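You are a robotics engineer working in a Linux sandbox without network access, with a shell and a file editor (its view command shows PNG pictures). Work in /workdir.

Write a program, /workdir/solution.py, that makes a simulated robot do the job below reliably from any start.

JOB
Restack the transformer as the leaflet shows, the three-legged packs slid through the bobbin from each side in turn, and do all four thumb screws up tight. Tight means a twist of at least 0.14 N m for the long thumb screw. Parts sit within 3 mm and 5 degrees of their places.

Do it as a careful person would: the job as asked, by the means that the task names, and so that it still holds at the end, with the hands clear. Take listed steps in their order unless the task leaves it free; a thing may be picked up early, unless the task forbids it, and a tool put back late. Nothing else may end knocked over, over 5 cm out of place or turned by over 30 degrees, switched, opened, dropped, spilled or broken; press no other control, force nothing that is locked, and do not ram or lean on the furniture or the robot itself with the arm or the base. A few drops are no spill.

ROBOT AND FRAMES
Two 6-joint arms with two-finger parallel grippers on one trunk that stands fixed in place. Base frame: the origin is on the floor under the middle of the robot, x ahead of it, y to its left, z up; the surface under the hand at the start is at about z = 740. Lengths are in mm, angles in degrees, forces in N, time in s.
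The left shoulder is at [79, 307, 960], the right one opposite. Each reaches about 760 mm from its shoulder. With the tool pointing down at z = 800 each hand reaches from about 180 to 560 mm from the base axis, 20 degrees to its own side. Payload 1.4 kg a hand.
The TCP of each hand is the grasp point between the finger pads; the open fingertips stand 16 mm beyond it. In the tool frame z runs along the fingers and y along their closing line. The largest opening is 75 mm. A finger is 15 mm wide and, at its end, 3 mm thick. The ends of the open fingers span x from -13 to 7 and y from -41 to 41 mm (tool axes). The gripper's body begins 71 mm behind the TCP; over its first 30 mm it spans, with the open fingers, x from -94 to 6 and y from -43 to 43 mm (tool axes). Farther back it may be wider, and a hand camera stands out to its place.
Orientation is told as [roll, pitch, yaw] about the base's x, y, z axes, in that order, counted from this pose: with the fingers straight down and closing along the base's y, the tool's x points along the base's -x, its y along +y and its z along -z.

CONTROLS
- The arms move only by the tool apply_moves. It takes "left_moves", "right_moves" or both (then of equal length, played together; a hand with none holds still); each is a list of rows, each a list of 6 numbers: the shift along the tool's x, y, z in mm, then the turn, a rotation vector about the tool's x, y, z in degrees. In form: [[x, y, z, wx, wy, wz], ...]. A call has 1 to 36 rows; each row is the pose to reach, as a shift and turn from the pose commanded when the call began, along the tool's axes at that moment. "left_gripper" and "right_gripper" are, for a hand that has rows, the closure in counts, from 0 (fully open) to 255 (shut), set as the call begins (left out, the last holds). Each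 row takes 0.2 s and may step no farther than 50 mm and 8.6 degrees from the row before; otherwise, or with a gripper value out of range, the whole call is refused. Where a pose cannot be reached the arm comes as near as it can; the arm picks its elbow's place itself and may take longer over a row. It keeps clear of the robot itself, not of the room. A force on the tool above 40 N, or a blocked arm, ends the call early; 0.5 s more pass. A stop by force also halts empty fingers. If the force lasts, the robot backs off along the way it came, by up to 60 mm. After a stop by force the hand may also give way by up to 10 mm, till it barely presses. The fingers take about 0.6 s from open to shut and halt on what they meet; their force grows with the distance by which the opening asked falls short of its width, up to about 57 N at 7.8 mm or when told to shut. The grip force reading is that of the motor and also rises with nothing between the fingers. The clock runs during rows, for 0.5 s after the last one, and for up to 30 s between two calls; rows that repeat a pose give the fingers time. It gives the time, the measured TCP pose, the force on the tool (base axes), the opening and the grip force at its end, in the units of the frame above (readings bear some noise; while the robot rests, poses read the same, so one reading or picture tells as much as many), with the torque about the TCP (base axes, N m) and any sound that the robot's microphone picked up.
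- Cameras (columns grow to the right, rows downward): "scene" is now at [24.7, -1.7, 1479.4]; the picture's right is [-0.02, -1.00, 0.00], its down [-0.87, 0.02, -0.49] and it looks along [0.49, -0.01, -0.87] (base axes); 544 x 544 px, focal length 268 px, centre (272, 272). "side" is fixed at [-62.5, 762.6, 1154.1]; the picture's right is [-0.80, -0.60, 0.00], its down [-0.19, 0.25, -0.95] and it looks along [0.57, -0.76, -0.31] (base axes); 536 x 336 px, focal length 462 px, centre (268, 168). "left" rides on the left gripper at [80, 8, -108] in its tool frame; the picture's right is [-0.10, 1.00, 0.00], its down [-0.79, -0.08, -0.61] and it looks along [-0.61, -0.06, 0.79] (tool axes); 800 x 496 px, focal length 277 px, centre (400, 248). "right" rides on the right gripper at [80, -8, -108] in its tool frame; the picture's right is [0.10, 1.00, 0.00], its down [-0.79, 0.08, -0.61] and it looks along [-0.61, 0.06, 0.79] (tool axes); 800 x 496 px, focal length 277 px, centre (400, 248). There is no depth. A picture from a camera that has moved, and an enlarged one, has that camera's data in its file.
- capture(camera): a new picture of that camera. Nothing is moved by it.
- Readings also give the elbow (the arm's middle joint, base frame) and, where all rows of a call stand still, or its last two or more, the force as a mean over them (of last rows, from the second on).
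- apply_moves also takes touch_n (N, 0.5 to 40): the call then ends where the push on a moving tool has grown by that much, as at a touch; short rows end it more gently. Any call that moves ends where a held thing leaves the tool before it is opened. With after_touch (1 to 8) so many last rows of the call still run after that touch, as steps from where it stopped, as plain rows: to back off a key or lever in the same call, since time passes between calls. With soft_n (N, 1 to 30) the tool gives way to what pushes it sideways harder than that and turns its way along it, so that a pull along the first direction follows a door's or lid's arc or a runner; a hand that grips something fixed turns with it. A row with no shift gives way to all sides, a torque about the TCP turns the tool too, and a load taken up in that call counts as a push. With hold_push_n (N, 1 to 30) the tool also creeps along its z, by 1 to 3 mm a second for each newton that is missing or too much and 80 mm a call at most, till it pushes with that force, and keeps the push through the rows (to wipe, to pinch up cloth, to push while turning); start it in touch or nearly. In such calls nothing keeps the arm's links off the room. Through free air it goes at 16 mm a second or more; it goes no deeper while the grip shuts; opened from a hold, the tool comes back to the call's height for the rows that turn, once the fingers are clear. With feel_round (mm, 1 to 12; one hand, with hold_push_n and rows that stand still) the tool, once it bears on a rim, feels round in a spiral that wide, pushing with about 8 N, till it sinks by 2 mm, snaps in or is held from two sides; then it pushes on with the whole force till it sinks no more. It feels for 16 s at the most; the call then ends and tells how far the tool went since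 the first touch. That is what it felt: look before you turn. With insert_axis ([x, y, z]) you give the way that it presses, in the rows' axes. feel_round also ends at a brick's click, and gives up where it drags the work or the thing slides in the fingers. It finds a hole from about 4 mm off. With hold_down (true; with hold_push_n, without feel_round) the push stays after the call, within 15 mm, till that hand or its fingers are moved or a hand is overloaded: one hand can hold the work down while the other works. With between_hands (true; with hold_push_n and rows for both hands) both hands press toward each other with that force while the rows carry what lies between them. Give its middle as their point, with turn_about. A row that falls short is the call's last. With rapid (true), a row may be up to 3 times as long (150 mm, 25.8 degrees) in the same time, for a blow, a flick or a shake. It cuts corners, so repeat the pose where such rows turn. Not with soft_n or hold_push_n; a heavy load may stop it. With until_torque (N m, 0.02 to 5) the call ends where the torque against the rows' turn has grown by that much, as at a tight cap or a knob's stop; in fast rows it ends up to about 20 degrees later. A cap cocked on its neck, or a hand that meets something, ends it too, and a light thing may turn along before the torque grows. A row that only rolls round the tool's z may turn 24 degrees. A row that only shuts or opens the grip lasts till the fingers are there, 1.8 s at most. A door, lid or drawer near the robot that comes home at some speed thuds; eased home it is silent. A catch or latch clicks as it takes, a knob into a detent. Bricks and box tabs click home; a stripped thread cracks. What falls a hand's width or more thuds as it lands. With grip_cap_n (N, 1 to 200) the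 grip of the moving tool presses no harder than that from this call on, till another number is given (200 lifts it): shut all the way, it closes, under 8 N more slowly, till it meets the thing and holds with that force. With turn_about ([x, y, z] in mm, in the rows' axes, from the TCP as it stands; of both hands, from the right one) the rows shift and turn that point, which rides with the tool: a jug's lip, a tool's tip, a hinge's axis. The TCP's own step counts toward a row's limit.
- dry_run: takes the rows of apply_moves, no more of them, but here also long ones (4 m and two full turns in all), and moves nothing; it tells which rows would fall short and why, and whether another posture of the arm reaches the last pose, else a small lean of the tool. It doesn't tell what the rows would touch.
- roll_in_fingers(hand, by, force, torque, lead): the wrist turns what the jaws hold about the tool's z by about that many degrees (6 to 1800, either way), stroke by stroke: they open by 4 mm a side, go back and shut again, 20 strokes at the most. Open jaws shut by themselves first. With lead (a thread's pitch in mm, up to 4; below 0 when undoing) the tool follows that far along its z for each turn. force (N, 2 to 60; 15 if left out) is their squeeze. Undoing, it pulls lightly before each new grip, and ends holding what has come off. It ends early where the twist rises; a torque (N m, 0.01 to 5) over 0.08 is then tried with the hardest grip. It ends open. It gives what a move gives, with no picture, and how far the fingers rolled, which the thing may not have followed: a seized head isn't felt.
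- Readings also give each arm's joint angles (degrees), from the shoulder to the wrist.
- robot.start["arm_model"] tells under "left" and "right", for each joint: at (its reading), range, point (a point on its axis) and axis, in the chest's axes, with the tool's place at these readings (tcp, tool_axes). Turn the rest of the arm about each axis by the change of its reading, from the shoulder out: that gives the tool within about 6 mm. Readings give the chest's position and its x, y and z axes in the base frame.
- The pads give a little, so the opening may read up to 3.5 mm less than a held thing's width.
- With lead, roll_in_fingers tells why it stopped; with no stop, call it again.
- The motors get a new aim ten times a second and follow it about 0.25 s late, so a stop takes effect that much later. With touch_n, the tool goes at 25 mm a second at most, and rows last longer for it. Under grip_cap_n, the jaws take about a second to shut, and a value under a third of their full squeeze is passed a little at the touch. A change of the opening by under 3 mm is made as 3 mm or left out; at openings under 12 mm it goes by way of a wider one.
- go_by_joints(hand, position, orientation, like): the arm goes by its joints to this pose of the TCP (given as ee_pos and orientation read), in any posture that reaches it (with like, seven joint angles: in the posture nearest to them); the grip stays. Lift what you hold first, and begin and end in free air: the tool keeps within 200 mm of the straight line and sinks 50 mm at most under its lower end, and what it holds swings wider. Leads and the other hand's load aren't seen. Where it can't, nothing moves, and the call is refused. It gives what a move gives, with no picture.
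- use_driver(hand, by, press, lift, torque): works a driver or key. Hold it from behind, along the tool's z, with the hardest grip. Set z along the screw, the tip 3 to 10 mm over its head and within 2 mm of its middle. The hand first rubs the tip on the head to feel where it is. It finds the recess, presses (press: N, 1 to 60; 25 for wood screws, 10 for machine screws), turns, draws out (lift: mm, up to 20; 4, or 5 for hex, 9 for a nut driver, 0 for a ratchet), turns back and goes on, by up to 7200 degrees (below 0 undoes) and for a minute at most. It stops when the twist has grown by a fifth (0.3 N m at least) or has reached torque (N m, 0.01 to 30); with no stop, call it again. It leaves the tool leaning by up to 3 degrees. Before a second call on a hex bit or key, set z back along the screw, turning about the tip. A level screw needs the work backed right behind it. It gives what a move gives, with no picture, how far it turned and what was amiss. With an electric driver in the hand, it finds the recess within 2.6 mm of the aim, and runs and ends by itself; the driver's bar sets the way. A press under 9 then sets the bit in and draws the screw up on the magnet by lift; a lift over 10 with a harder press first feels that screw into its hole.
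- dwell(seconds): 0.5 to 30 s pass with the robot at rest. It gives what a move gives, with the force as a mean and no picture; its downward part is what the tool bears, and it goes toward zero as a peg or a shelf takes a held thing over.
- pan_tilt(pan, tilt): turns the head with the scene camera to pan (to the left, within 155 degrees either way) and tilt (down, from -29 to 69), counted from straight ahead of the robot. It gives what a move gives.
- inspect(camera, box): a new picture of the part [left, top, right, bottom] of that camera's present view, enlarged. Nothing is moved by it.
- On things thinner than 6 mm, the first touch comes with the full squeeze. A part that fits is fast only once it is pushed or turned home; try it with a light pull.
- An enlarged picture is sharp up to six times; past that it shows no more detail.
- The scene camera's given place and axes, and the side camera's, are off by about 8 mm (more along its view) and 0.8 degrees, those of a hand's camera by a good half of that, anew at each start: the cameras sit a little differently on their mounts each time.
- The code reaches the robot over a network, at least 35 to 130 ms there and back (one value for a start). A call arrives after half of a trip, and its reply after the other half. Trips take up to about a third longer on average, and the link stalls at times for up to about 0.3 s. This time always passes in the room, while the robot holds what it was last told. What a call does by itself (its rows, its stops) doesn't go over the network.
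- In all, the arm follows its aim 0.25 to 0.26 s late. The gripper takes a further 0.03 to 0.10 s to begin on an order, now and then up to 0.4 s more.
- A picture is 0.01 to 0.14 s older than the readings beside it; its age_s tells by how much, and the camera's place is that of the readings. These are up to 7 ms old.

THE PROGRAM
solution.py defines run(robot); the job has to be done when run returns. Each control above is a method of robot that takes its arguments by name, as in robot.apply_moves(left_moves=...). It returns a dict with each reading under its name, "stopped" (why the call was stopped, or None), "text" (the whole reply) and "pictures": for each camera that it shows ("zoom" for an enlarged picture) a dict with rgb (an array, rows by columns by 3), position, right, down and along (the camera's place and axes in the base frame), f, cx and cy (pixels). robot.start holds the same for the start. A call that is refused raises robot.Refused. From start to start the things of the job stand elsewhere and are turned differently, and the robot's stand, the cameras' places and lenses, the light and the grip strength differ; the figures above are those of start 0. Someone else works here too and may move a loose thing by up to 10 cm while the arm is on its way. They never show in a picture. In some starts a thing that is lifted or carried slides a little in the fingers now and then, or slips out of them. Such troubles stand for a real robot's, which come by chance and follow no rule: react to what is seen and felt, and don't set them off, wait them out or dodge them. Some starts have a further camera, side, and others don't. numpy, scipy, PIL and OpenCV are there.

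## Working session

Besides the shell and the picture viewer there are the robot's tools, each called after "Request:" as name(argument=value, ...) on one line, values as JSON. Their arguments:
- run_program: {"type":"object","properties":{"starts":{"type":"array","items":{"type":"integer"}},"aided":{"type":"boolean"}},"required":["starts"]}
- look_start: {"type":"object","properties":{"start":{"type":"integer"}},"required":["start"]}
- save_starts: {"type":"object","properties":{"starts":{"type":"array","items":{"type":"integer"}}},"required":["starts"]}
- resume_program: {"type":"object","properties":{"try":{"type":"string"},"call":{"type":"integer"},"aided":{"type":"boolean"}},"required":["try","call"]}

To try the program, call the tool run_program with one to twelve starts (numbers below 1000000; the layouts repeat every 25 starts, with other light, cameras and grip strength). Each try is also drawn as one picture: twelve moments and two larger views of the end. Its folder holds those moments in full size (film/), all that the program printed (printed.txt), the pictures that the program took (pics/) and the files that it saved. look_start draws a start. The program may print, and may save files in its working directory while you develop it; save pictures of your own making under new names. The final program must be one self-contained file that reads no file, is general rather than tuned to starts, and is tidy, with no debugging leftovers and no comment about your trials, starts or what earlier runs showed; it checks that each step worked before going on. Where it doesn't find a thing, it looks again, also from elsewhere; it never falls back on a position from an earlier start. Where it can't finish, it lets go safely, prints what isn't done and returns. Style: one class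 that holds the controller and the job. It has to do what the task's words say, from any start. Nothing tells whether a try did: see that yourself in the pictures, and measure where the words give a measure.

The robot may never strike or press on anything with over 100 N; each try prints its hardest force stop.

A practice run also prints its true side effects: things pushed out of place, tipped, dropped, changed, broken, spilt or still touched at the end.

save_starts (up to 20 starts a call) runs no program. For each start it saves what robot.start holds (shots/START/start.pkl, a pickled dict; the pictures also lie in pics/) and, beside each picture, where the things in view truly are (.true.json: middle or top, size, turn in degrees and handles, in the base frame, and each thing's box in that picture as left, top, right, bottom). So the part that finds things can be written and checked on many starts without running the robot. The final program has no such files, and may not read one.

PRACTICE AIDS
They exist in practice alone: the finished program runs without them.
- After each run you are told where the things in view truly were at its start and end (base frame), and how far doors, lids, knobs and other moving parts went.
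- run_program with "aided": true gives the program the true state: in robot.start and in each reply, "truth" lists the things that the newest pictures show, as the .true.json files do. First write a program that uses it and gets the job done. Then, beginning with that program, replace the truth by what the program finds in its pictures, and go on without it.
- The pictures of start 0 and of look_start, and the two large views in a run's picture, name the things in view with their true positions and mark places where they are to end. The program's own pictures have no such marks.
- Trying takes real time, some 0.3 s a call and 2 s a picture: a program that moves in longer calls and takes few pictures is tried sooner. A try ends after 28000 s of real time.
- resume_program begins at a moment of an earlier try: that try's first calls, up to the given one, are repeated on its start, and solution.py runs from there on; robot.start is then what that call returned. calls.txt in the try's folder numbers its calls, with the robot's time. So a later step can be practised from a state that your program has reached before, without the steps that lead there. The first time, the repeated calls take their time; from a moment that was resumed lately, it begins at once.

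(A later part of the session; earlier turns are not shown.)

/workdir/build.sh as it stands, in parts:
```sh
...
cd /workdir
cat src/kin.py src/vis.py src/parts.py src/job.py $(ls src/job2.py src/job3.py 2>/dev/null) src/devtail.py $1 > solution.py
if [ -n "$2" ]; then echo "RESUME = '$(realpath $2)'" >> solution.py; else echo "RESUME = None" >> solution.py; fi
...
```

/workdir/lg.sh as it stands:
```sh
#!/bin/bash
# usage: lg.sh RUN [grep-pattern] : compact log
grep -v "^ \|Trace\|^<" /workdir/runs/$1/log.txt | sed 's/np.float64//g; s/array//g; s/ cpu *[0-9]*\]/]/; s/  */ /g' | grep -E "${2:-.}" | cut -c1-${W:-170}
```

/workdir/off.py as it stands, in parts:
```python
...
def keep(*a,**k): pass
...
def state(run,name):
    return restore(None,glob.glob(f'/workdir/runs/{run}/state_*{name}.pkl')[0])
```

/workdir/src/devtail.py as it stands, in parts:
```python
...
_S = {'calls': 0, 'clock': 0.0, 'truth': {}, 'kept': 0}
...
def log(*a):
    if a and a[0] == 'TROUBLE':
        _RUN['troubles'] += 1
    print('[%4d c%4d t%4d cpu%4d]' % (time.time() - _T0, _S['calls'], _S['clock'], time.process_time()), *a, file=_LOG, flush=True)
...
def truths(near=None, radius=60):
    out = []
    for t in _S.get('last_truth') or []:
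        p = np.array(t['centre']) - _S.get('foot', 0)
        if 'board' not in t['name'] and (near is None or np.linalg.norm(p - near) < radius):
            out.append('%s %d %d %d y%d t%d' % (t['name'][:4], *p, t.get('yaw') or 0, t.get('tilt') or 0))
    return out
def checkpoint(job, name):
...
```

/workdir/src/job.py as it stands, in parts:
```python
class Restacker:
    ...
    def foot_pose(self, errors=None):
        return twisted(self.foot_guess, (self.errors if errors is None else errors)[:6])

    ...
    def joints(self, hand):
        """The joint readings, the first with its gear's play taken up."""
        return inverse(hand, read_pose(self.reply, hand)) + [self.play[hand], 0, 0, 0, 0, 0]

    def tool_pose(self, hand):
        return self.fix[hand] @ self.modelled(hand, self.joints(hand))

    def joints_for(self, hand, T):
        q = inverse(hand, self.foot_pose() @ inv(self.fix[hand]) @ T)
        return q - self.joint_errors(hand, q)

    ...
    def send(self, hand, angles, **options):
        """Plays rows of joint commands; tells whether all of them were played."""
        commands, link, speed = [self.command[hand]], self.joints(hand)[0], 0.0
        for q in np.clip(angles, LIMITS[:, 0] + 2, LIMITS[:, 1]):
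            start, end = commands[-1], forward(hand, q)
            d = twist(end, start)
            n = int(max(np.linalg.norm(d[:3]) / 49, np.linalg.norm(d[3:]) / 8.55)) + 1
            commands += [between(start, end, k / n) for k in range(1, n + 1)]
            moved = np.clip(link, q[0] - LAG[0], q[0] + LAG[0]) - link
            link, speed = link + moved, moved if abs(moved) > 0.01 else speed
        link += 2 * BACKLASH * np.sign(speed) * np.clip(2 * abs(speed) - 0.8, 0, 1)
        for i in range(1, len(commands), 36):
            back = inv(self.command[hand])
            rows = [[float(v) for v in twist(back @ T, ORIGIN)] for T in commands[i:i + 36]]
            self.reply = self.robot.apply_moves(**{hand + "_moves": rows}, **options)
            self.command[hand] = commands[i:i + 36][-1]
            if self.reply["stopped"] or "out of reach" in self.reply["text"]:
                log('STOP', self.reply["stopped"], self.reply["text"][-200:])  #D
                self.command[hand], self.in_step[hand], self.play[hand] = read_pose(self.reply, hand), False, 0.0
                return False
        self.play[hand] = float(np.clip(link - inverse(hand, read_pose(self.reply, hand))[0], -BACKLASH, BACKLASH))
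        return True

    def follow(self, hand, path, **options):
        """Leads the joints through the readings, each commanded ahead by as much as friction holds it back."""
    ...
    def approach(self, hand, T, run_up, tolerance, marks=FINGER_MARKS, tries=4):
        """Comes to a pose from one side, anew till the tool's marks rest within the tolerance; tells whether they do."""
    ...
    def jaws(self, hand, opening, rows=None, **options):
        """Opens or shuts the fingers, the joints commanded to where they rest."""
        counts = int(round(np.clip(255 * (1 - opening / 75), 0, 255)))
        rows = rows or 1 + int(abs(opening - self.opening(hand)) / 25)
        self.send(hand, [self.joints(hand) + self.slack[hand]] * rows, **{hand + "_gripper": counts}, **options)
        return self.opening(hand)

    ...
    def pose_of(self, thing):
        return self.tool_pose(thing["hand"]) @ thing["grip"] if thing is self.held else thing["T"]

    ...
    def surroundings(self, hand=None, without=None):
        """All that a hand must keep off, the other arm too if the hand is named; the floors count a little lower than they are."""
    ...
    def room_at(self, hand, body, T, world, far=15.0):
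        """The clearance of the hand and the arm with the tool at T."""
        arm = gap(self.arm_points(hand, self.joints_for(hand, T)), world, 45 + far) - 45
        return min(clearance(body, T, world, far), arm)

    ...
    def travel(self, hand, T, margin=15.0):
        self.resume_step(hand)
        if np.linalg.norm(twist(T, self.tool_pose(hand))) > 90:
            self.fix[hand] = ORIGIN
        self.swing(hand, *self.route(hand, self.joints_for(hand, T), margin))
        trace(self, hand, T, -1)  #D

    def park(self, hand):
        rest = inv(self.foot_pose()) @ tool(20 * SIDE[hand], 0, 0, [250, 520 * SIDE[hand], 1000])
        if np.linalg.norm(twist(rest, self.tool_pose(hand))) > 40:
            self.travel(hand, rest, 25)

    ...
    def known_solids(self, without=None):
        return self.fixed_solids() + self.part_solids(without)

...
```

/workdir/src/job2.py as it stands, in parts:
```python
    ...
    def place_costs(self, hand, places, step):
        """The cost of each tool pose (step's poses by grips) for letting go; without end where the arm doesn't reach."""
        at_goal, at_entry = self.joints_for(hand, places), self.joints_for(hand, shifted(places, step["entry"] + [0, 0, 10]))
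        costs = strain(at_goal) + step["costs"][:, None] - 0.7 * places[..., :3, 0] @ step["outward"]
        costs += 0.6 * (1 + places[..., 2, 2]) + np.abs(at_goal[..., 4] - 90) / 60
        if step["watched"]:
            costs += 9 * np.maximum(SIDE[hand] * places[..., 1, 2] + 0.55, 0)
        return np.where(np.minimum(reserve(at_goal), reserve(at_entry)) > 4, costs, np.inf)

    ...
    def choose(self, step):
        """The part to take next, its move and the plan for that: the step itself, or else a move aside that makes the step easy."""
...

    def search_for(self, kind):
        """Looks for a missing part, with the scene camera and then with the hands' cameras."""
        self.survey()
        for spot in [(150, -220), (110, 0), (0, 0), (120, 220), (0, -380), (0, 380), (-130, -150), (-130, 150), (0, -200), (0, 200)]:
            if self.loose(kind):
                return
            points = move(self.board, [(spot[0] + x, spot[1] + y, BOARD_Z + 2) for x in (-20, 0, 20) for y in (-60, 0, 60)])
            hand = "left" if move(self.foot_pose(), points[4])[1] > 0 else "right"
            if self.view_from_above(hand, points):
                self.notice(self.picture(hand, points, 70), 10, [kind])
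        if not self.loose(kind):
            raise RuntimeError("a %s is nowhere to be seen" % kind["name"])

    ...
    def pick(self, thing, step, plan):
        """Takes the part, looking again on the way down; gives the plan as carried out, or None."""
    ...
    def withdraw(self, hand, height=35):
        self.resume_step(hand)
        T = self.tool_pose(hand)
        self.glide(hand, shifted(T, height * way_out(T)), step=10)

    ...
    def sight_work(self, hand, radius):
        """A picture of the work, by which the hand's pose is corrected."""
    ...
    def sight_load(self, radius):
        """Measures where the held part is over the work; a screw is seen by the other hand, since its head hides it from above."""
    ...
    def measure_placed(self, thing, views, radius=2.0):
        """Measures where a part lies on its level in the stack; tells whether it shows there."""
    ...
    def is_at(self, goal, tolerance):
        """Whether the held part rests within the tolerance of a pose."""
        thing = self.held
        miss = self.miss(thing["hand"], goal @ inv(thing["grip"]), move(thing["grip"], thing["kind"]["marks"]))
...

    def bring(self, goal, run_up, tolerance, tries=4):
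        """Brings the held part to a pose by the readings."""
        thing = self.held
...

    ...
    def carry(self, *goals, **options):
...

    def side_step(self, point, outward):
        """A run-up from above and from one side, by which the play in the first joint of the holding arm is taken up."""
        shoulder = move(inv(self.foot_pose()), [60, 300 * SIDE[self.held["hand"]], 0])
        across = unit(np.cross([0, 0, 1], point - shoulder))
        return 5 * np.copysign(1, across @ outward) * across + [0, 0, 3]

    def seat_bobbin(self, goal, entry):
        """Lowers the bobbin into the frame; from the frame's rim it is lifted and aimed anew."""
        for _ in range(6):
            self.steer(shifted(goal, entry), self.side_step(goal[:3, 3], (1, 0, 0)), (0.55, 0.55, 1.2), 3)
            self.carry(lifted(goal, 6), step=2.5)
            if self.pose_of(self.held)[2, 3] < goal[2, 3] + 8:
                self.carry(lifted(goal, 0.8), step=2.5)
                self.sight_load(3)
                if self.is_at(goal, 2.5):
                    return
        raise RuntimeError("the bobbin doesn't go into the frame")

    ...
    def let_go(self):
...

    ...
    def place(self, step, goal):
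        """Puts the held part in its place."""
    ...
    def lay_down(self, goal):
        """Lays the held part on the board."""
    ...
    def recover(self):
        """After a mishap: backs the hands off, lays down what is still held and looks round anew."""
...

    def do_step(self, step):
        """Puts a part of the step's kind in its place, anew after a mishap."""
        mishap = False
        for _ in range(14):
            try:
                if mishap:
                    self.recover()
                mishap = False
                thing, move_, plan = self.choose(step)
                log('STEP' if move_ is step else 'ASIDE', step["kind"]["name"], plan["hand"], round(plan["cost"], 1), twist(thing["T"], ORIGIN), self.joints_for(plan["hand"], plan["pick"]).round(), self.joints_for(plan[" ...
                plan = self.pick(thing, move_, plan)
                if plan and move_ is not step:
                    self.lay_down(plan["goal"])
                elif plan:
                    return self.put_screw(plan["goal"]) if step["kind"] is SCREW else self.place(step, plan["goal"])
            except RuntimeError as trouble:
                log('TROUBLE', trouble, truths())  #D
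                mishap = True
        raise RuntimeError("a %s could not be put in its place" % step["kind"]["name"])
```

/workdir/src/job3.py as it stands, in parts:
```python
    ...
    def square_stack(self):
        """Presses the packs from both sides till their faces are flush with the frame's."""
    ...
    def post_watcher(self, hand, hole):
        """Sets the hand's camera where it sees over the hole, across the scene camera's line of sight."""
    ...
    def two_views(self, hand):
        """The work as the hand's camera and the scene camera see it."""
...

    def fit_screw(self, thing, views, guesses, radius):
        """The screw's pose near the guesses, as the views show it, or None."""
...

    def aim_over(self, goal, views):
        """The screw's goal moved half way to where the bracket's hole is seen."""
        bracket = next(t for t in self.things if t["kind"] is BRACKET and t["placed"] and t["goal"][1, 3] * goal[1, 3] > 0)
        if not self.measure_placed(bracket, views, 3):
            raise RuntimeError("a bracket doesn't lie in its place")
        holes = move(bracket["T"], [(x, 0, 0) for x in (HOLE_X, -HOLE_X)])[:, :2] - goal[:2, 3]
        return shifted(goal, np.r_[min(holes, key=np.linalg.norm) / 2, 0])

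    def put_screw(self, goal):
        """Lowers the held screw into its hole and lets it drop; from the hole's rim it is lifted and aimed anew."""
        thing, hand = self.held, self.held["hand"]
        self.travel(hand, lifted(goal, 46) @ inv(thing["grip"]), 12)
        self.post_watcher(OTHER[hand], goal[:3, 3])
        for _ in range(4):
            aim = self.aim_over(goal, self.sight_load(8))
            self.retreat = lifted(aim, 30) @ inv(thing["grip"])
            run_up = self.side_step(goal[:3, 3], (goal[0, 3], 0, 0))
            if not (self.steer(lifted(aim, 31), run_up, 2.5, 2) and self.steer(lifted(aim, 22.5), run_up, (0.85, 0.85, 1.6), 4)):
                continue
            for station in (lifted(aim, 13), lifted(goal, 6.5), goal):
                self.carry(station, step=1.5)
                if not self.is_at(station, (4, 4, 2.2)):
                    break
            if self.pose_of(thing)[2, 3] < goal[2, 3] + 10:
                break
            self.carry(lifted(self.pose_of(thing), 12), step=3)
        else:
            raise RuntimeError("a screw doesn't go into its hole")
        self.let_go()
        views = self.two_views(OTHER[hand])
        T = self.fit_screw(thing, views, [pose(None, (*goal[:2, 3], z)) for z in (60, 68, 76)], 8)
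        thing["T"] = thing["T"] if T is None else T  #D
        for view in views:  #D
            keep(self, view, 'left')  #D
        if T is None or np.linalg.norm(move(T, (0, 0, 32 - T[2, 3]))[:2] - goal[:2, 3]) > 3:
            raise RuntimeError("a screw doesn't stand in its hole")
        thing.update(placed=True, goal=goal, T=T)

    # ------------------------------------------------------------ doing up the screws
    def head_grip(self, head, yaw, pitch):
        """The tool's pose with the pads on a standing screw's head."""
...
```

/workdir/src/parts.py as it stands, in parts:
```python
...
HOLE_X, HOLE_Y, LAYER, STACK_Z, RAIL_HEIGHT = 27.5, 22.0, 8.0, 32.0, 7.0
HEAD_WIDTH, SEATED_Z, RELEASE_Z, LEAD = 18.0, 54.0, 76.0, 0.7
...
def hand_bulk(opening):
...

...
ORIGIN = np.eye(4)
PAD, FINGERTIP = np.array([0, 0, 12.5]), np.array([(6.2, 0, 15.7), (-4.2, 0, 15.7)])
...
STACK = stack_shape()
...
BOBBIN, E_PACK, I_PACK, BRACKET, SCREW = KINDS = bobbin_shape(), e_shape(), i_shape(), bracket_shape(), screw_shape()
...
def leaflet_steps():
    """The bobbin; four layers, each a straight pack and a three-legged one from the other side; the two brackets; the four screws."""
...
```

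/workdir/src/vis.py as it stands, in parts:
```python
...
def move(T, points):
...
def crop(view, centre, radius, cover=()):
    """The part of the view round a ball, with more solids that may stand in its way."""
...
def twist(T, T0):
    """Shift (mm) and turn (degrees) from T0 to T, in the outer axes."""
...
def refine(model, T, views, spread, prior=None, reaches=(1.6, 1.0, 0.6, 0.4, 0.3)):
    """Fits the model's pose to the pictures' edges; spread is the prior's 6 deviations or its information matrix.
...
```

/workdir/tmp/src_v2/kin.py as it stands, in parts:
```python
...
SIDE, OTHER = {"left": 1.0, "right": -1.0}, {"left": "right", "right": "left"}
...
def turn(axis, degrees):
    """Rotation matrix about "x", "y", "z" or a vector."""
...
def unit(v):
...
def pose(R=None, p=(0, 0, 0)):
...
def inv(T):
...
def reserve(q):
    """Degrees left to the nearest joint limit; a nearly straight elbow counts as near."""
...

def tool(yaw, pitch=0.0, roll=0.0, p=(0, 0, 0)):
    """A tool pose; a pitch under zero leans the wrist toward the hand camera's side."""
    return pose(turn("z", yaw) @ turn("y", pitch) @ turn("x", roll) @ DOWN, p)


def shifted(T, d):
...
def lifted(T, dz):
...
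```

```bash
cd /workdir && python3 - <<'EOF'
import re
p='src/job.py'; s=open(p).read()
s=s.replace('''            n = int(max(np.linalg.norm(d[:3]) / 49, np.linalg.norm(d[3:]) / 8.55)) + 1
''','''            n = int(max(np.linalg.norm(d[:3]) / 49, np.linalg.norm(d[3:]) / 8.55) / (3 if options.get("rapid") else 1)) + 1
''')
s=s.replace('''        counts = int(round(np.clip(255 * (1 - opening / 75), 0, 255)))
        rows = rows or 1 + int(abs(opening - self.opening(hand)) / 25)
        self.send(hand, [self.joints(hand) + self.slack[hand]] * rows, **{hand + "_gripper": counts}, **options)
''','''        rows = rows or 1 + int(abs(opening - self.opening(hand)) / 25)
        self.send(hand, [self.joints(hand) + self.slack[hand]] * rows, **closure(hand, opening), **options)
''')
open(p,'w').write(s)
p='src/kin.py'; s=open(p).read()
s=s.replace('''def tool(yaw,''','''def closure(hand, opening):
    return {hand + "_gripper": int(round(np.clip(255 * (1 - opening / 75), 0, 255)))}


def tool(yaw,''')
open(p,'w').write(s)
p='src/job2.py'; s=open(p).read()
s=s.replace('''            costs += 9 * np.maximum(SIDE[hand] * places[..., 1, 2] + 0.55, 0)
''','''            costs += 9 * np.maximum(SIDE[hand] * places[..., 1, 2] + 0.55, 0) + 12 * np.maximum(np.abs(places[..., 2, 2]) - 0.35, 0)
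''')
s=s.replace('''    def side_step(self, point, outward):
        """A run-up from above and from one side, by which the play in the first joint of the holding arm is taken up."""
        shoulder = move(inv(self.foot_pose()), [60, 300 * SIDE[self.held["hand"]], 0])
        across = unit(np.cross([0, 0, 1], point - shoulder))
        return 5 * np.copysign(1, across @ outward) * across + [0, 0, 3]
''','''    def side_step(self, outward):
        """A run-up from above and from one side, by which the play in the first joint of the holding arm is taken up."""
        across = turn("z", self.joints(self.held["hand"])[0])[:, 1]
        return 5 * np.copysign(1, across @ outward) * across + [0, 0, 3]
''')
s=s.replace("self.side_step(goal[:3, 3], (1, 0, 0))","self.side_step((1, 0, 0))")
a=s.index('    def do_step(self, step):')
s=s[:a]+'''    def do_step(self, step):
        """Takes a part of the step's kind and puts it in its place, or first lays it where it is easier to take."""
        thing, move_, plan = self.choose(step)
        log('STEP' if move_ is step else 'ASIDE', step["kind"]["name"], plan["hand"], round(plan["cost"], 1), twist(thing["T"], ORIGIN), self.joints_for(plan["hand"], plan["pick"]).round(), self.joints_for(plan["hand"], plan["goal"] @ inv(thing["T"]) @ plan["pick"]).round())  #D
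        plan = self.pick(thing, move_, plan)
        if plan is None:
            thing["failures"] = thing.get("failures", 0) + 1
        elif move_ is not step:
            self.lay_down(plan["goal"])
        elif step["kind"] is SCREW:
            self.put_screw(plan["goal"])
        else:
            self.place(step, plan["goal"])
'''
open(p,'w').write(s)
p='src/job3.py'; s=open(p).read()
a=s.index('    def aim_over(self'); 
s=s[:a]+'''    def aim_over(self, goal, views):
        """The screw's goal moved half way to where the bracket's hole is seen; a bracket that is gone counts as loose again."""
        bracket, *screws = [t for t in self.things if t["placed"] and t["goal"][2, 3] >= STACK_Z and t["goal"][1, 3] * goal[1, 3] > 0]
        if not (self.measure_placed(bracket, views, 3) or screws or self.measure_placed(bracket, self.two_views(OTHER[self.held["hand"]]), 5)):
            bracket["placed"] = False
            raise RuntimeError("a bracket doesn't lie in its place")
        holes = move(bracket["T"], [(x, 0, 0) for x in (HOLE_X, -HOLE_X)])[:, :2] - goal[:2, 3]
        return shifted(goal, np.r_[min(holes, key=np.linalg.norm) / 2, 0])

    def hover(self, goal):
        """Brings the held screw to rest with its tip just over the hole; tells whether it does."""
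        tolerance = (0.85, 0.85, 1.8)
        for _ in range(7):
            aim = lifted(self.aim_over(goal, self.sight_load(8)), 22.5)
            self.retreat = lifted(aim, 8) @ inv(self.held["grip"])
            if self.is_at(aim, tolerance):
                return True
            if self.is_at(aim, (5, 5, 14)):
                self.bring(aim, self.side_step((goal[0, 3], 0, 0)), tolerance)
            else:
                self.bring(lifted(aim, 8), self.side_step((goal[0, 3], 0, 0)), 2.5)
        return False

    def lower_screw(self, goal):
        """Lowers the screw straight into the hole, halting where it strays or sticks; tells whether it got deep enough."""
        start = self.pose_of(self.held)
        for station, tolerance in ((lifted(start, -4), (1.4, 1.4, 2.5)), (lifted(start, -9), (2.5, 2.5, 2.5)), (lifted(goal, 6.5), (4, 4, 2.5)), (goal, 4)):
            self.carry(station, step=1.5)
            if not self.is_at(station, tolerance):
                break
        return self.pose_of(self.held)[2, 3] < goal[2, 3] + 10

    def put_screw(self, goal):
        """Lowers the held screw into its hole and lets it drop; from the hole's rim it is lifted and aimed anew."""
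        thing, hand = self.held, self.held["hand"]
        self.travel(hand, lifted(goal, 46) @ inv(thing["grip"]), 12)
        self.post_watcher(OTHER[hand], goal[:3, 3])
        for _ in range(5):
            if self.hover(goal) and self.lower_screw(goal):
                break
            self.carry(lifted(self.pose_of(thing), 10), step=3)
        else:
            raise RuntimeError("a screw doesn't go into its hole")
        self.aim_over(goal, self.two_views(OTHER[hand]))
        self.let_go()
        views = self.two_views(OTHER[hand])
        T = self.fit_screw(thing, views, [pose(None, (*goal[:2, 3], z)) for z in (60, 68, 76)], 8)
        for view in views:  #D
            keep(self, view, 'left')  #D
        if T is None or np.linalg.norm(move(T, (0, 0, STACK_Z - T[2, 3]))[:2] - goal[:2, 3]) > 3:
            raise RuntimeError("a screw doesn't stand in its hole")
        thing.update(placed=True, goal=goal, T=T)

    # ------------------------------------------------------------ doing up the screws
    def head_grip(self, head, yaw, pitch):
        """The tool's pose with the pads on a standing screw's head."""
        R = tool(yaw, pitch)[:3, :3]
        return pose(R, head + [0, 0, -4 - ((FINGERTIP - PAD) @ R.T)[:, 2].min()] - R @ PAD)

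    def plan_strokes(self, thing):
        """The hand, its lean and the headings between which it can turn the screw."""
        world, best = self.surroundings(without=thing), None
        head, yaws = np.r_[thing["goal"][:2, 3], SEATED_Z], np.arange(170, -171, -5.0)
        for hand in SIDE:
            for pitch in (-15, -24, -33, -42):
                poses = np.array([self.head_grip(head, yaw, pitch) for yaw in yaws])
                able = np.minimum(reserve(self.joints_for(hand, poses)), reserve(self.joints_for(hand, lifted(poses, 14)))) > 7
                run = []
                for yaw, T, ok in zip(yaws, poses, able):
                    run = run + [yaw] if ok and self.room_at(hand, hand_bulk(28), T, world, 4) > 1.5 else []
                    merit = len(run) * 5 + pitch
                    if len(run) > 6 and (best is None or merit > best[0]):
                        best = merit, hand, pitch, run
        if best is None:
            raise RuntimeError("no hand can turn a screw")
        middle, half = np.mean(best[3]), min(best[3][0] - best[3][-1], 200) / 2
        return best[1], best[2], middle + half, middle - half

    def circle(self, hand, head, pitch, start, end, sink=0.0, step=7.5, still=0, **options):
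        """Turns the hand about the screw's axis; tells whether it went all the way."""
        shares = np.linspace(0, 1, int(abs(end - start) / step) + 2)
        poses = [self.head_grip(head - [0, 0, sink * share], start + share * (end - start), pitch) for share in shares[1:]]
        return self.follow(hand, np.array([self.joints(hand)] * still + list(self.joints_for(hand, np.array(poses)))), **options)

    def sight_head(self, hand, thing):
        """Measures, with the hand's camera, how high a screw stands in its hole."""
        view = self.sight_work(hand, 5)
        axis = thing["goal"][:2, 3]
        views = [crop(view, np.r_[axis, 55], 45, self.known_solids(thing))]
        fits = [refine(SCREW, pose(None, (*axis, z)), views, (0.6, 0.6, 4, 0.7, 0.7, 0.1), None, (1.6, 1.0, 0.6, 0.4, 0.3))
                for z in np.arange(SEATED_Z, max(thing["T"][2, 3], 60) + 4, 1.5)]
        fit = max(fits, key=evidence)
        log('  head', round(fit["match"], 2), fit["count"], fit["T"][:3, 3], truths(np.r_[axis, 30], 14))  #D
        keep(self, view, 'head')  #D
        if fit["match"] < 0.4:
            raise RuntimeError("a screw's head doesn't show in its place")
        thing["T"] = fit["T"]
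        return fit["T"][2, 3]

    # ------------------------------------------------------------ the job
    def next_step(self):
        """The leaflet's first step that isn't done; the packs of a squared stack are no longer listed one by one."""
        for step in leaflet_steps():
            if not (self.work is STACK and step["kind"]["rails"]):
                if not any(t["placed"] and np.allclose(t["goal"][:3, 3], step["poses"][0, :3, 3]) for t in self.things):
                    return step
        return None
'''
open(p,'w').write(s)
EOF
cat > exp/m3.py <<'EOF'
def work(job):
    mishap = False
    for _ in range(60):
        try:
            if mishap:
                job.recover()
            mishap = False
            step = job.next_step()
            if step is None:
                return
            if step['kind'] is BRACKET and job.work is not STACK:
                job.square_stack()
                job.squared = True
                checkpoint(job, 'square')
            else:
                job.do_step(step)
                if job.next_step() is None or not np.allclose(job.next_step()['poses'], step['poses']) if job.next_step() is None or job.next_step()['kind'] is step['kind'] else True:
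                    checkpoint(job, 'n%d' % sum(t['placed'] for t in job.things))
        except RuntimeError as trouble:
            log('TROUBLE', trouble, truths())
            mishap = True
def tell(job, hand, T, tag):
    r = job.reply
    t = [(x['centre'][2], x['yaw'], x.get('tilt')) for x in _S['last_truth'] if 'long' in x['name'] and np.linalg.norm(np.array(x['centre'][:2]) - _S['foot'][:2] - T[:2, 3]) < 15]
    f = [(x['centre'], x['yaw']) for x in _S['last_truth'] if 'foot' in x['name'] or 'woun' in x['name']]
    log(tag, 'tq', r[hand + '_torque'], 'F', r[hand + '_wrist_force'], 'o', r[hand + '_opening'], r[hand + '_grip_force'], 'miss', twist(job.tool_pose(hand), T), t, f, r['stopped'])
def main(job):
    work(job)
    thing = [t for t in job.things if t['kind'] is SCREW and t['placed']][1]
    hand, pitch, start, end = job.plan_strokes(thing)
    log('strokes', hand, pitch, start, end)
    head = np.r_[thing['goal'][:2, 3], 56.5]
    job.park(OTHER[hand])
    job.travel(hand, lifted(job.head_grip(head, start, pitch), 35), 12)
    job.jaws(hand, 30, grip_cap_n=200)
    job.sight_head(hand, thing)
    job.approach(hand, job.head_grip(head, start, pitch), (0, 0, 8), 1.0, tries=3)
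    job.sight_head(hand, thing)
    checkpoint(job, 'athead')
    base = []
    for k in range(22):
        job.circle(hand, head, pitch, start, end, step=14, still=2, rapid=True, **closure(hand, 16.6))
        tell(job, hand, job.head_grip(head, end, pitch), 'fwd')
        base.append(job.reply[hand + '_torque'][2])
        if len(base) > 3 and abs(base[-1] - np.median(base)) > 0.07 and abs(base[-2] - np.median(base)) > 0.07:
            break
        job.circle(hand, head, pitch, end, start, step=22, still=2, rapid=True, **closure(hand, 30))
        tell(job, hand, job.head_grip(head, start, pitch), 'back')
        if k % 4 == 3:
            job.sight_head(hand, thing)
    job.jaws(hand, 30, 3)
    job.circle(hand, head, pitch, end, start - 40, step=22, still=1, rapid=True)
    job.sight_head(hand, thing)
    checkpoint(job, 'seated')
    yaw = start - 40
    for k in range(2):
        job.circle(hand, head, pitch, yaw, yaw - 4, step=2)
        yaw -= 4
        tell(job, hand, job.head_grip(head, yaw, pitch), 'free')
    for opening in (16.6, 15.5, 14):
        job.jaws(hand, 26, 3)
        job.jaws(hand, opening, 3)
        for k in range(5):
            job.circle(hand, head, pitch, yaw, yaw - 4, step=2)
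            yaw -= 4
            tell(job, hand, job.head_grip(head, yaw, pitch), 'grip%s' % opening)
    job.jaws(hand, 30, 3)
    job.sight_head(hand, thing)
    job.withdraw(hand)
BUDGET, TROUBLES = 3000, 2
EOF
./build.sh exp/m3.py runs/021_start0/state_0445_step11.pkl; python3 - <<'EOF'
exec(open('/workdir/off.py').read())
job=state('021_start0','step11')
print([(t['kind']['name'],t['placed'],t['T'][:3,3].round()) for t in job.things])
step=job.next_step(); print(step['poses'][0,:3,3])
t,mv,p=job.choose(step); print(mv is step,p['cost'],p['hand'])
EOF
```

```text
[('bracket', True, array([  0., -21.,  32.])), ('bracket', True, array([-0., 21., 32.])), ('thumb screw', False, array([ 139., -126.,  -12.])), ('thumb screw', True, array([ 28., -22.,  57.])), ('thumb screw', False, array([  83., -227.,  -13.])), ('bobbin', True, array([-0., -0., 17.]))]
[-27.5  22.   76. ]
[   0 c 445 t 597 cpu   1]   options [np.float64(11.1), np.float64(9.7)]
[   3 c 445 t 597 cpu   4]   options [np.float64(11.1), np.float64(9.7), np.float64(7.0), np.float64(7.7)]
False 5.985822364191087 right
```

```bash
cd /workdir && python3 - <<'EOF'
p='src/job3.py'; s=open(p).read()
s=s.replace('''        bracket, *screws = [t for t in self.things if t["placed"] and t["goal"][2, 3] >= STACK_Z and t["goal"][1, 3] * goal[1, 3] > 0]
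''','''        bracket, screws = ([t for t in self.placed(kind) if t["goal"][1, 3] * goal[1, 3] > 0] for kind in (BRACKET, SCREW))
        bracket = bracket[0]
''')
s=s.replace('''            if not (self.work is STACK and step["kind"]["rails"]):
                if not any(t["placed"] and np.allclose(t["goal"][:3, 3], step["poses"][0, :3, 3]) for t in self.things):
                    return step
''','''            if not (self.work is STACK and step["kind"]["rails"]):
                if not any(np.allclose(t["goal"][:3, 3], step["poses"][0, :3, 3]) for t in self.placed(step["kind"])):
                    return step
''')
open(p,'w').write(s)
p='src/job2.py'; s=open(p).read()
s=s.replace('''    def search_for(self, kind):''','''    def placed(self, kind):
        return [t for t in self.things if t["kind"] is kind and t["placed"]]

    def search_for(self, kind):''')
open(p,'w').write(s)
EOF
./build.sh exp/m3.py runs/021_start0/state_0445_step11.pkl
```

```text
(no output)
```

Request:
resume_program(try="021_start0", call=445, aided=true)

```text
start 0: the program ran to its end; ended at 1068 s after 364 calls; force stops 0; side effects: none; picture: runs/022_start0/film.png
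truly, at the start (base frame, mm): wound bobbin middle [403.0, 68.0, 779.0], turned -15.0 degrees; straight core pack middle [415.0, 285.0, 763.0], turned -90.0 degrees; three-legged core pack middle [415.0, -135.0, 763.0], turned -90.0 degrees; straight core pack middle [415.0, -225.0, 763.0], turned -90.0 degrees; three-legged core pack middle [415.0, 195.0, 763.0], turned 90.0 degrees; straight core pack middle [520.0, 285.0, 763.0], turned -90.0 degrees; three-legged core pack middle [520.0, -135.0, 763.0], turned -90.0 degrees; straight core pack middle [520.0, -225.0, 763.0], turned -90.0 degrees; three-legged core pack middle [520.0, 195.0, 763.0], turned 90.0 degrees; clamp bracket middle [506.0, -349.0, 759.0], turned -158.0 degrees; clamp bracket middle [526.0, 440.0, 754.0], turned 172.0 degrees; long thumb screw middle [669.0, -81.0, 753.0], turned 0.0 degrees; long thumb screw middle [645.0, -159.0, 758.0], turned -40.0 degrees; long thumb screw middle [659.0, -13.0, 754.0], turned -26.0 degrees; long thumb screw middle [588.0, -223.0, 758.0], turned -163.0 degrees; transformer parts board middle [500.0, 30.0, 766.0], turned -90.0 degrees
truly, at the end (base frame, mm): wound bobbin middle [510.0, 30.0, 791.0], turned 90.0 degrees; straight core pack middle [510.0, 52.0, 778.0], turned -90.0 degrees; three-legged core pack middle [510.0, 25.0, 778.0], turned -90.0 degrees; three-legged core pack middle [510.0, 35.0, 786.0], turned 90.0 degrees; straight core pack middle [511.0, 52.0, 794.0], turned -90.0 degrees; three-legged core pack middle [510.0, 24.0, 794.0], turned -90.0 degrees; three-legged core pack middle [510.0, 35.0, 802.0], turned 90.0 degrees; clamp bracket middle [511.0, 6.0, 813.0], turned -90.0 degrees; clamp bracket middle [509.0, 54.0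, 813.0], turned 89.0 degrees; long thumb screw middle [483.0, 52.0, 806.0], turned 119.0 degrees; long thumb screw middle [646.0, -159.0, 758.0], turned -40.0 degrees; long thumb screw middle [538.0, 8.0, 806.0], turned 128.0 degrees; long thumb screw middle [538.0, 52.0, 806.0], turned 149.0 degrees; transformer parts board middle [500.0, 30.0, 766.0], turned -90.0 degrees; transformer foot middle [510.0, 30.0, 763.0], turned -90.0 degrees; transformer leaflet middle [822.0, -2.0, 873.0], turned -96.0 degrees
solution.py", line 934, in follow
    return self.send(hand, angles, **options)
           ~~~~~~~~~^^^^^^^^^^^^^^^^^^^^^^^^^
  File "solution.py", line 916, in send
    self.reply = self.robot.apply_moves(**{hand + "_moves": rows}, **options)
                 ~~~~~~~~~~~~~~~~~~~~~~^^^^^^^^^^^^^^^^^^^^^^^^^^^^^^^^^^^^^^
  File "solution.py", line 1974, in call
    raise Enough()
<run_path>.Enough
```

```bash
cd /workdir; W=150 ./lg.sh 022_start0 "STEP|ASIDE|TROUBLE|CHECK| at \[|placed|found|options|SOUND|STOP|post|gripped" | sed -n 1,130p
```

```text
[ 139 c 445 t 597] options [(11.1), (9.7)]
[ 142 c 445 t 597] options [(11.1), (9.7), (7.0), (7.7)]
[ 142 c 445 t 597] ASIDE thumb screw right 6.0 [ 139.07 -126.4 -12.4 84.28 30.81 -118.04] [ 20. 66. 54. 23. 86. -26.] [ 44. 37. 117. -19. 78. -9.]
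[ 191 c 459 t 630] gripped 16.4 57.3
[ 219 c 468 t 644] options [(1.1), (9.8)]
[ 219 c 468 t 644] STEP thumb screw left 1.1 [-124.39 30.51 -10.21 79.64 60.97 -106.79] [-45. 46. 90. 47. 83. 74.] [-24. 33. 136. -62. 110. 4.]
[ 245 c 476 t 661] gripped 16.0 56.7
[ 260 c 479 t 668] post right [ 13. -170. 194.] [ 25. 23. 98. 32. 52. -105.]
[ 273 c 482 t 673] placed bracket 0.51 203 [-0.83 -0.48 -0.12]
[ 273 c 482 t 673] at [ 1.31 -2.18 17.54 2.02 2.53 0.28] [ 1.34 0.7 17.64] []
[ 273 c 482 t 673] at [ 1.31 -2.18 17.54 2.02 2.53 0.28] [ 1.34 0.7 17.64] []
[ 283 c 486 t 677] placed bracket 0.5 194 [-0.8 -0.45 -0.22]
[ 283 c 486 t 677] at [ 0.99 -0.33 8.59 -0.08 -0.38 0.14] [1.4 0.41 8.59] []
[ 283 c 486 t 677] at [ 0.99 -0.33 8.59 -0.08 -0.38 0.14] [1.4 0.41 8.59] []
[ 294 c 490 t 682] placed bracket 0.48 193 [-0.81 -0.45 -0.15]
[ 294 c 490 t 682] at [ 0.05 0.64 0.16 -0.14 -0.51 0.09] [0.59 0.54 0.17] []
[ 297 c 491 t 684] at [ 0.68 -0.12 0.73 -0.03 -0.1 0.06] [0.78 0.16 0.73] []
[ 303 c 492 t 685] at [ 0.15 -0.34 1.78 -0.12 -0.15 -0.07] [0.3 0.47 1.78] []
[ 320 c 493 t 687] at [ 4.13 -2.63 9.36 -0.81 -1.89 -0.37] [6.1 3.48 9.4 ] []
[ 330 c 496 t 688] placed bracket 0.32 185 [-0.51 -0.24 1.37]
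[ 335 c 498 t 688] placed bracket 0.41 169 [ 4.65 -0.8 -0.26]
[ 335 c 498 t 688] at [ 4.16 -2.86 6.6 0.2 -1.33 -0.43] [5.55 2.72 6.62] []
[ 335 c 498 t 688] at [ 4.16 -2.86 6.6 0.2 -1.33 -0.43] [5.55 2.72 6.62] []
[ 349 c 503 t 694] placed bracket 0.51 196 [ 4.72 -0.04 1.56]
[ 349 c 503 t 694] at [-0.57 -0.41 8.1 -0.15 0.37 0.05] [0.96 0.56 8.1 ] []
[ 349 c 503 t 694] at [-0.57 -0.41 8.1 -0.15 0.37 0.05] [0.96 0.56 8.1 ] []
[ 357 c 506 t 697] placed bracket 0.52 192 [4.77 0.13 2.05]
[ 357 c 506 t 697] at [ 0.34 1.09 0.98 -0.39 -0.09 -0.03] [0.44 0.8 0.98] []
[ 360 c 507 t 699] at [-0.34 0. -0.31 0.04 0.1 -0.05] [0.45 0.04 0.31] []
[ 369 c 508 t 700] at [ 0.89 -0.84 2.09 -0.13 -0.27 -0.16] [1.18 0.98 2.1 ] []
[ 385 c 509 t 703] at [ 4.08 -2.84 9.13 -1.05 -2.01 -0.21] [6.19 3.94 9.18] []
[ 394 c 512 t 704] placed bracket 0.51 158 [ 6.26 -0.54 0.64]
[ 394 c 512 t 704] at [ 2.74 -2.58 4.4 -0.42 -2.07 -0.15] [4.91 3.02 4.44] []
[ 394 c 512 t 704] at [ 2.74 -2.58 4.4 -0.42 -2.07 -0.15] [4.91 3.02 4.44] []
[ 403 c 516 t 708] placed bracket 0.49 172 [ 6.32 -0.52 0.66]
[ 403 c 516 t 708] at [-0.35 -0.65 2.03 -0. -0.86 0.02] [0.55 0.65 2.04] []
[ 403 c 516 t 708] at [-0.35 -0.65 2.03 -0. -0.86 0.02] [0.55 0.65 2.04] []
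[ 417 c 522 t 715] placed bracket 0.48 174 [ 6.29 -0.51 0.82]
[ 417 c 522 t 715] at [-0.99 0.71 -0.46 0.06 0.16 -0.13] [1.15 0.78 0.46] []
[ 417 c 522 t 715] at [-0.99 0.71 -0.46 0.06 0.16 -0.13] [1.15 0.78 0.46] []
[ 428 c 527 t 721] placed bracket 0.49 170 [ 6.32 -0.5 0.78]
[ 428 c 527 t 721] at [-0.49 -0.63 -0.76 0. 0.02 -0.11] [0.51 0.63 0.76] []
[ 431 c 528 t 723] at [-0.32 0.1 0.61 0. 0. -0.1 ] [0.32 0.1 0.61] []
[ 442 c 529 t 724] at [ 2.37 -0.69 5.35 -0.55 -1.22 0.05] [3.65 1.27 5.37] []
[ 449 c 532 t 726] placed bracket 0.52 166 [ 7.84 -0.49 0.59]
[ 449 c 532 t 726] at [ 2.06 -2.2 7.72 -0.14 -1.24 0.08] [3.36 2.34 7.74] []
[ 449 c 532 t 726] at [ 2.06 -2.2 7.72 -0.14 -1.24 0.08] [3.36 2.34 7.74] []
[ 456 c 535 t 728] placed bracket 0.49 174 [ 7.88 -0.44 0.63]
[ 456 c 535 t 728] at [ 0.61 0.65 1.17 -0.39 -0.17 -0.02] [0.79 0.37 1.17] []
[ 458 c 536 t 730] at [-0.68 0.35 -0.21 0.06 0.08 0. ] [0.76 0.42 0.21] []
[ 465 c 537 t 731] at [-0.46 0.13 1.71 -0.08 -0.31 -0.06] [0.23 0.07 1.71] []
[ 479 c 538 t 734] at [ 3.63 -2.59 9.2 -0.94 -2.17 -0.28] [5.9 3.58 9.25] []
[ 488 c 541 t 735] placed bracket 0.51 160 [ 7.32 -0.64 0.47]
[ 488 c 541 t 735] at [ 1.44 -2.12 5.68 -0.96 -3.03 -0.23] [4.6 3.14 5.78] []
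[ 488 c 541 t 735] at [ 1.44 -2.12 5.68 -0.96 -3.03 -0.23] [4.6 3.14 5.78] []
[ 500 c 547 t 742] placed bracket 0.48 169 [ 7.28 -0.65 0.43]
[ 500 c 547 t 742] at [ 0.6 -0.72 2.29 0.11 -0.36 -0.06] [0.99 0.64 2.3 ] []
[ 500 c 547 t 742] at [ 0.6 -0.72 2.29 0.11 -0.36 -0.06] [0.99 0.64 2.3 ] []
[ 507 c 550 t 745] placed bracket 0.49 168 [ 7.31 -0.62 0.59]
[ 507 c 550 t 745] at [ 0.03 0.56 -0.94 0.07 0.31 -0.2 ] [0.29 0.64 0.94] []
[ 511 c 551 t 747] at [-0.1 -0.02 1.06 0.01 -0.26 -0.1 ] [0.18 0.01 1.06] []
[ 522 c 552 t 749] at [ 1.76 -0.69 3.34 -0.35 -0.87 0. ] [2.66 1.05 3.35] []
[ 526 c 553 t 750] TROUBLE a screw doesn't go into its hole ['woun 0 0 17 y90 t0', 'stra 0 22 4 y-90 t0', 'thre 0 -5 4 y-90 t0', 'stra 0 -22 12 y-90 t
[ 571 c 572 t 772] options [(1.0), (9.8)]
[ 571 c 572 t 772] STEP thumb screw left 1.0 [-126.64 29.69 -12.14 -30.85 73.31 12.83] [-29. 49. 84. 51. 94. -61.] [-24. 31. 134. -56. 109. 5.]
[ 587 c 579 t 786] gripped 16.4 57.1
[ 602 c 582 t 793] post right [ -56. -189. 167.] [ 30. 13. 122. -1. 61. -76.]
[ 615 c 585 t 797] placed bracket 0.44 201 [ 6.35 -0.49 1.34]
[ 615 c 585 t 797] at [-5.27 -1.97 20.38 1.01 1.37 0.4 ] [ 6.71 1.23 20.41] []
[ 615 c 585 t 797] at [-5.27 -1.97 20.38 1.01 1.37 0.4 ] [ 6.71 1.23 20.41] []
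[ 626 c 589 t 802] placed bracket 0.44 206 [ 6.28 -0.49 1.25]
[ 626 c 589 t 802] at [-0.47 0.9 7.41 0.11 0.13 0.08] [0.6 1.02 7.41] []
[ 626 c 589 t 802] at [-0.47 0.9 7.41 0.11 0.13 0.08] [0.6 1.02 7.41] []
[ 635 c 592 t 804] placed bracket 0.39 209 [ 6.19 -0.31 1.39]
[ 635 c 592 t 804] at [-0.33 0.62 -1.3 0.18 0.5 -0.03] [0.86 0.8 1.29] []
[ 635 c 592 t 804] at [-0.33 0.62 -1.3 0.18 0.5 -0.03] [0.86 0.8 1.29] []
[ 642 c 595 t 807] placed bracket 0.41 203 [ 6.22 -0.31 1.38]
[ 642 c 595 t 807] at [ 0.41 -0.47 1.5 -0.33 -0. -0.15] [0.41 0.82 1.51] []
[ 647 c 596 t 809] at [-0.51 -0.01 0.06 0.05 0.21 -0.09] [0.74 0.05 0.06] []
[ 656 c 597 t 810] at [ 1.55 0.8 1.56 0.12 -0.33 0.34] [1.9 0.93 1.56] []
[ 677 c 598 t 812] at [ 4.36 -2.51 9.06 -0.86 -2.38 -0.01] [6.85 3.41 9.12] []
[ 687 c 601 t 814] placed bracket 0.42 183 [ 7.72 -0.69 0.75]
[ 687 c 601 t 814] at [ 1.21 -2.36 5.03 -0.64 -3.12 0.08] [4.48 3.03 5.12] []
[ 687 c 601 t 814] at [ 1.21 -2.36 5.03 -0.64 -3.12 0.08] [4.48 3.03 5.12] []
[ 696 c 605 t 818] placed bracket 0.4 192 [ 7.74 -0.74 0.7 ]
[ 696 c 605 t 818] at [ 0.32 -0.04 1.8 -0.08 -0.2 0.13] [0.53 0.12 1.8 ] []
[ 696 c 605 t 818] at [ 0.32 -0.04 1.8 -0.08 -0.2 0.13] [0.53 0.12 1.8 ] []
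[ 711 c 611 t 825] placed bracket 0.39 191 [ 7.69 -0.68 0.69]
[ 711 c 611 t 825] at [-0.63 0.61 -2.43 0.24 0.54 -0.06] [1.2 0.86 2.43] []
[ 711 c 611 t 825] at [-0.63 0.61 -2.43 0.24 0.54 -0.06] [1.2 0.86 2.43] []
[ 717 c 614 t 828] placed bracket 0.39 193 [ 7.66 -0.64 0.73]
[ 717 c 614 t 828] at [-0.64 -0.16 -0.97 0.1 -0.27 0.21] [0.44 0.08 0.97] []
[ 723 c 615 t 830] at [ 0.28 -0.4 1.1 -0.17 -0.37 -0.11] [0.67 0.58 1.11] []
[ 737 c 616 t 831] at [ 1.75 0.02 3.73 -0.13 -0.52 0.19] [2.29 0.11 3.73] []
[ 747 c 619 t 833] placed bracket 0.4 196 [ 6.69 -0.56 0.25]
[ 747 c 619 t 833] at [ 3.76 -0.75 6.52 -0.15 -1.35 0.36] [5.17 0.91 6.54] []
[ 747 c 619 t 833] at [ 3.76 -0.75 6.52 -0.15 -1.35 0.36] [5.17 0.91 6.54] []
[ 755 c 622 t 835] placed bracket 0.42 198 [ 6.77 -0.66 -0. ]
[ 755 c 622 t 835] at [ 0.96 -0.55 10.24 -0.18 -0.04 -0.14] [ 1.01 0.74 10.24] []
[ 755 c 622 t 835] at [ 0.96 -0.55 10.24 -0.18 -0.04 -0.14] [ 1.01 0.74 10.24] []
[ 761 c 625 t 838] placed bracket 0.4 222 [ 6.74 -0.28 0.04]
[ 761 c 625 t 838] at [-0.06 -0.9 -0.23 0.09 -0.01 0.15] [0.05 0.83 0.23] []
[ 765 c 626 t 840] at [-0.06 -0.21 0.41 0. 0. -0.09] [0.06 0.21 0.41] []
[ 777 c 627 t 841] at [ 1.27 -0.02 4.78 -0.47 -1.01 -0.06] [2.32 0.51 4.79] []
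[ 787 c 630 t 843] placed bracket 0.41 179 [ 8.99 -0.84 0.64]
[ 787 c 630 t 843] at [ 1.8 -1.15 7.88 -0.5 -1.35 0.07] [3.21 1.67 7.9 ] []
[ 787 c 630 t 843] at [ 1.8 -1.15 7.88 -0.5 -1.35 0.07] [3.21 1.67 7.9 ] []
[ 793 c 633 t 845] placed bracket 0.4 180 [ 9.2 -0.84 0.53]
[ 793 c 633 t 845] at [ 0.54 -0.45 1.23 -0.13 -0.6 -0.01] [1.17 0.59 1.23] []
[ 793 c 633 t 845] at [ 0.54 -0.45 1.23 -0.13 -0.6 -0.01] [1.17 0.59 1.23] []
[ 807 c 638 t 851] placed bracket 0.4 183 [ 9.14 -0.87 0.5 ]
[ 807 c 638 t 851] at [-0.25 0.14 -0.28 0.05 0.03 0.04] [0.28 0.18 0.28] []
[ 815 c 639 t 853] at [ 1.08 0.3 0.78 -0.15 -0.26 -0.1 ] [1.35 0.2 0.78] []
[ 834 c 640 t 854] at [ 1.93 -1.24 3.42 -0.08 -0.56 0.19] [2.52 1.32 3.42] []
[ 842 c 643 t 856] placed bracket 0.43 185 [ 7.72 -0.63 0.41]
[ 842 c 643 t 856] at [ 4.64 -1.8 6.89 -0.18 -1.16 0.17] [5.85 1.99 6.9 ] []
[ 842 c 643 t 856] at [ 4.64 -1.8 6.89 -0.18 -1.16 0.17] [5.85 1.99 6.9 ] []
[ 849 c 646 t 858] placed bracket 0.41 186 [ 7.79 -0.7 0.27]
[ 849 c 646 t 858] at [-0.06 -1.9 9.79 -0.21 -0.14 -0.26] [0.09 2.12 9.79] []
[ 849 c 646 t 858] at [-0.06 -1.9 9.79 -0.21 -0.14 -0.26] [0.09 2.12 9.79] []
[ 856 c 649 t 860] placed bracket 0.41 192 [ 7.82 -0.67 0.22]
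[ 856 c 649 t 860] at [ 0.67 0.25 -0.07 0.24 0.08 0.02] [0.61 0.5 0.07] []
[ 862 c 650 t 863] at [ 0.08 0.2 0.46 -0.09 -0.18 -0.1 ] [0.27 0.13 0.46] []
[ 877 c 651 t 864] at [ 1.65 -1.07 2.9 -0.24 -0.81 0.17] [2.5 1.32 2.91] []
[ 883 c 652 t 865] TROUBLE a screw doesn't go into its hole ['woun 0 0 17 y90 t0', 'stra 0 22 4 y-90 t0', 'thre 0 -5 4 y-90 t0', 'stra 0 -22 12 y-90 t
[ 928 c 671 t 887] options [(1.0)]
[ 928 c 671 t 887] STEP thumb screw left 1.0 [-128.79 33.44 -12.52 -29.05 73.21 11.52] [-29. 49. 84. 51. 94. -59.] [-24. 30. 134. -54. 109. 5.]
[ 955 c 678 t 901] gripped 16.4 57.4
[ 975 c 681 t 908] post right [ -56. -189. 167.] [ 30. 13. 122. -1. 61. -76.]
[ 988 c 684 t 913] placed bracket 0.41 189 [ 8.36 -0.8 0.33]
```

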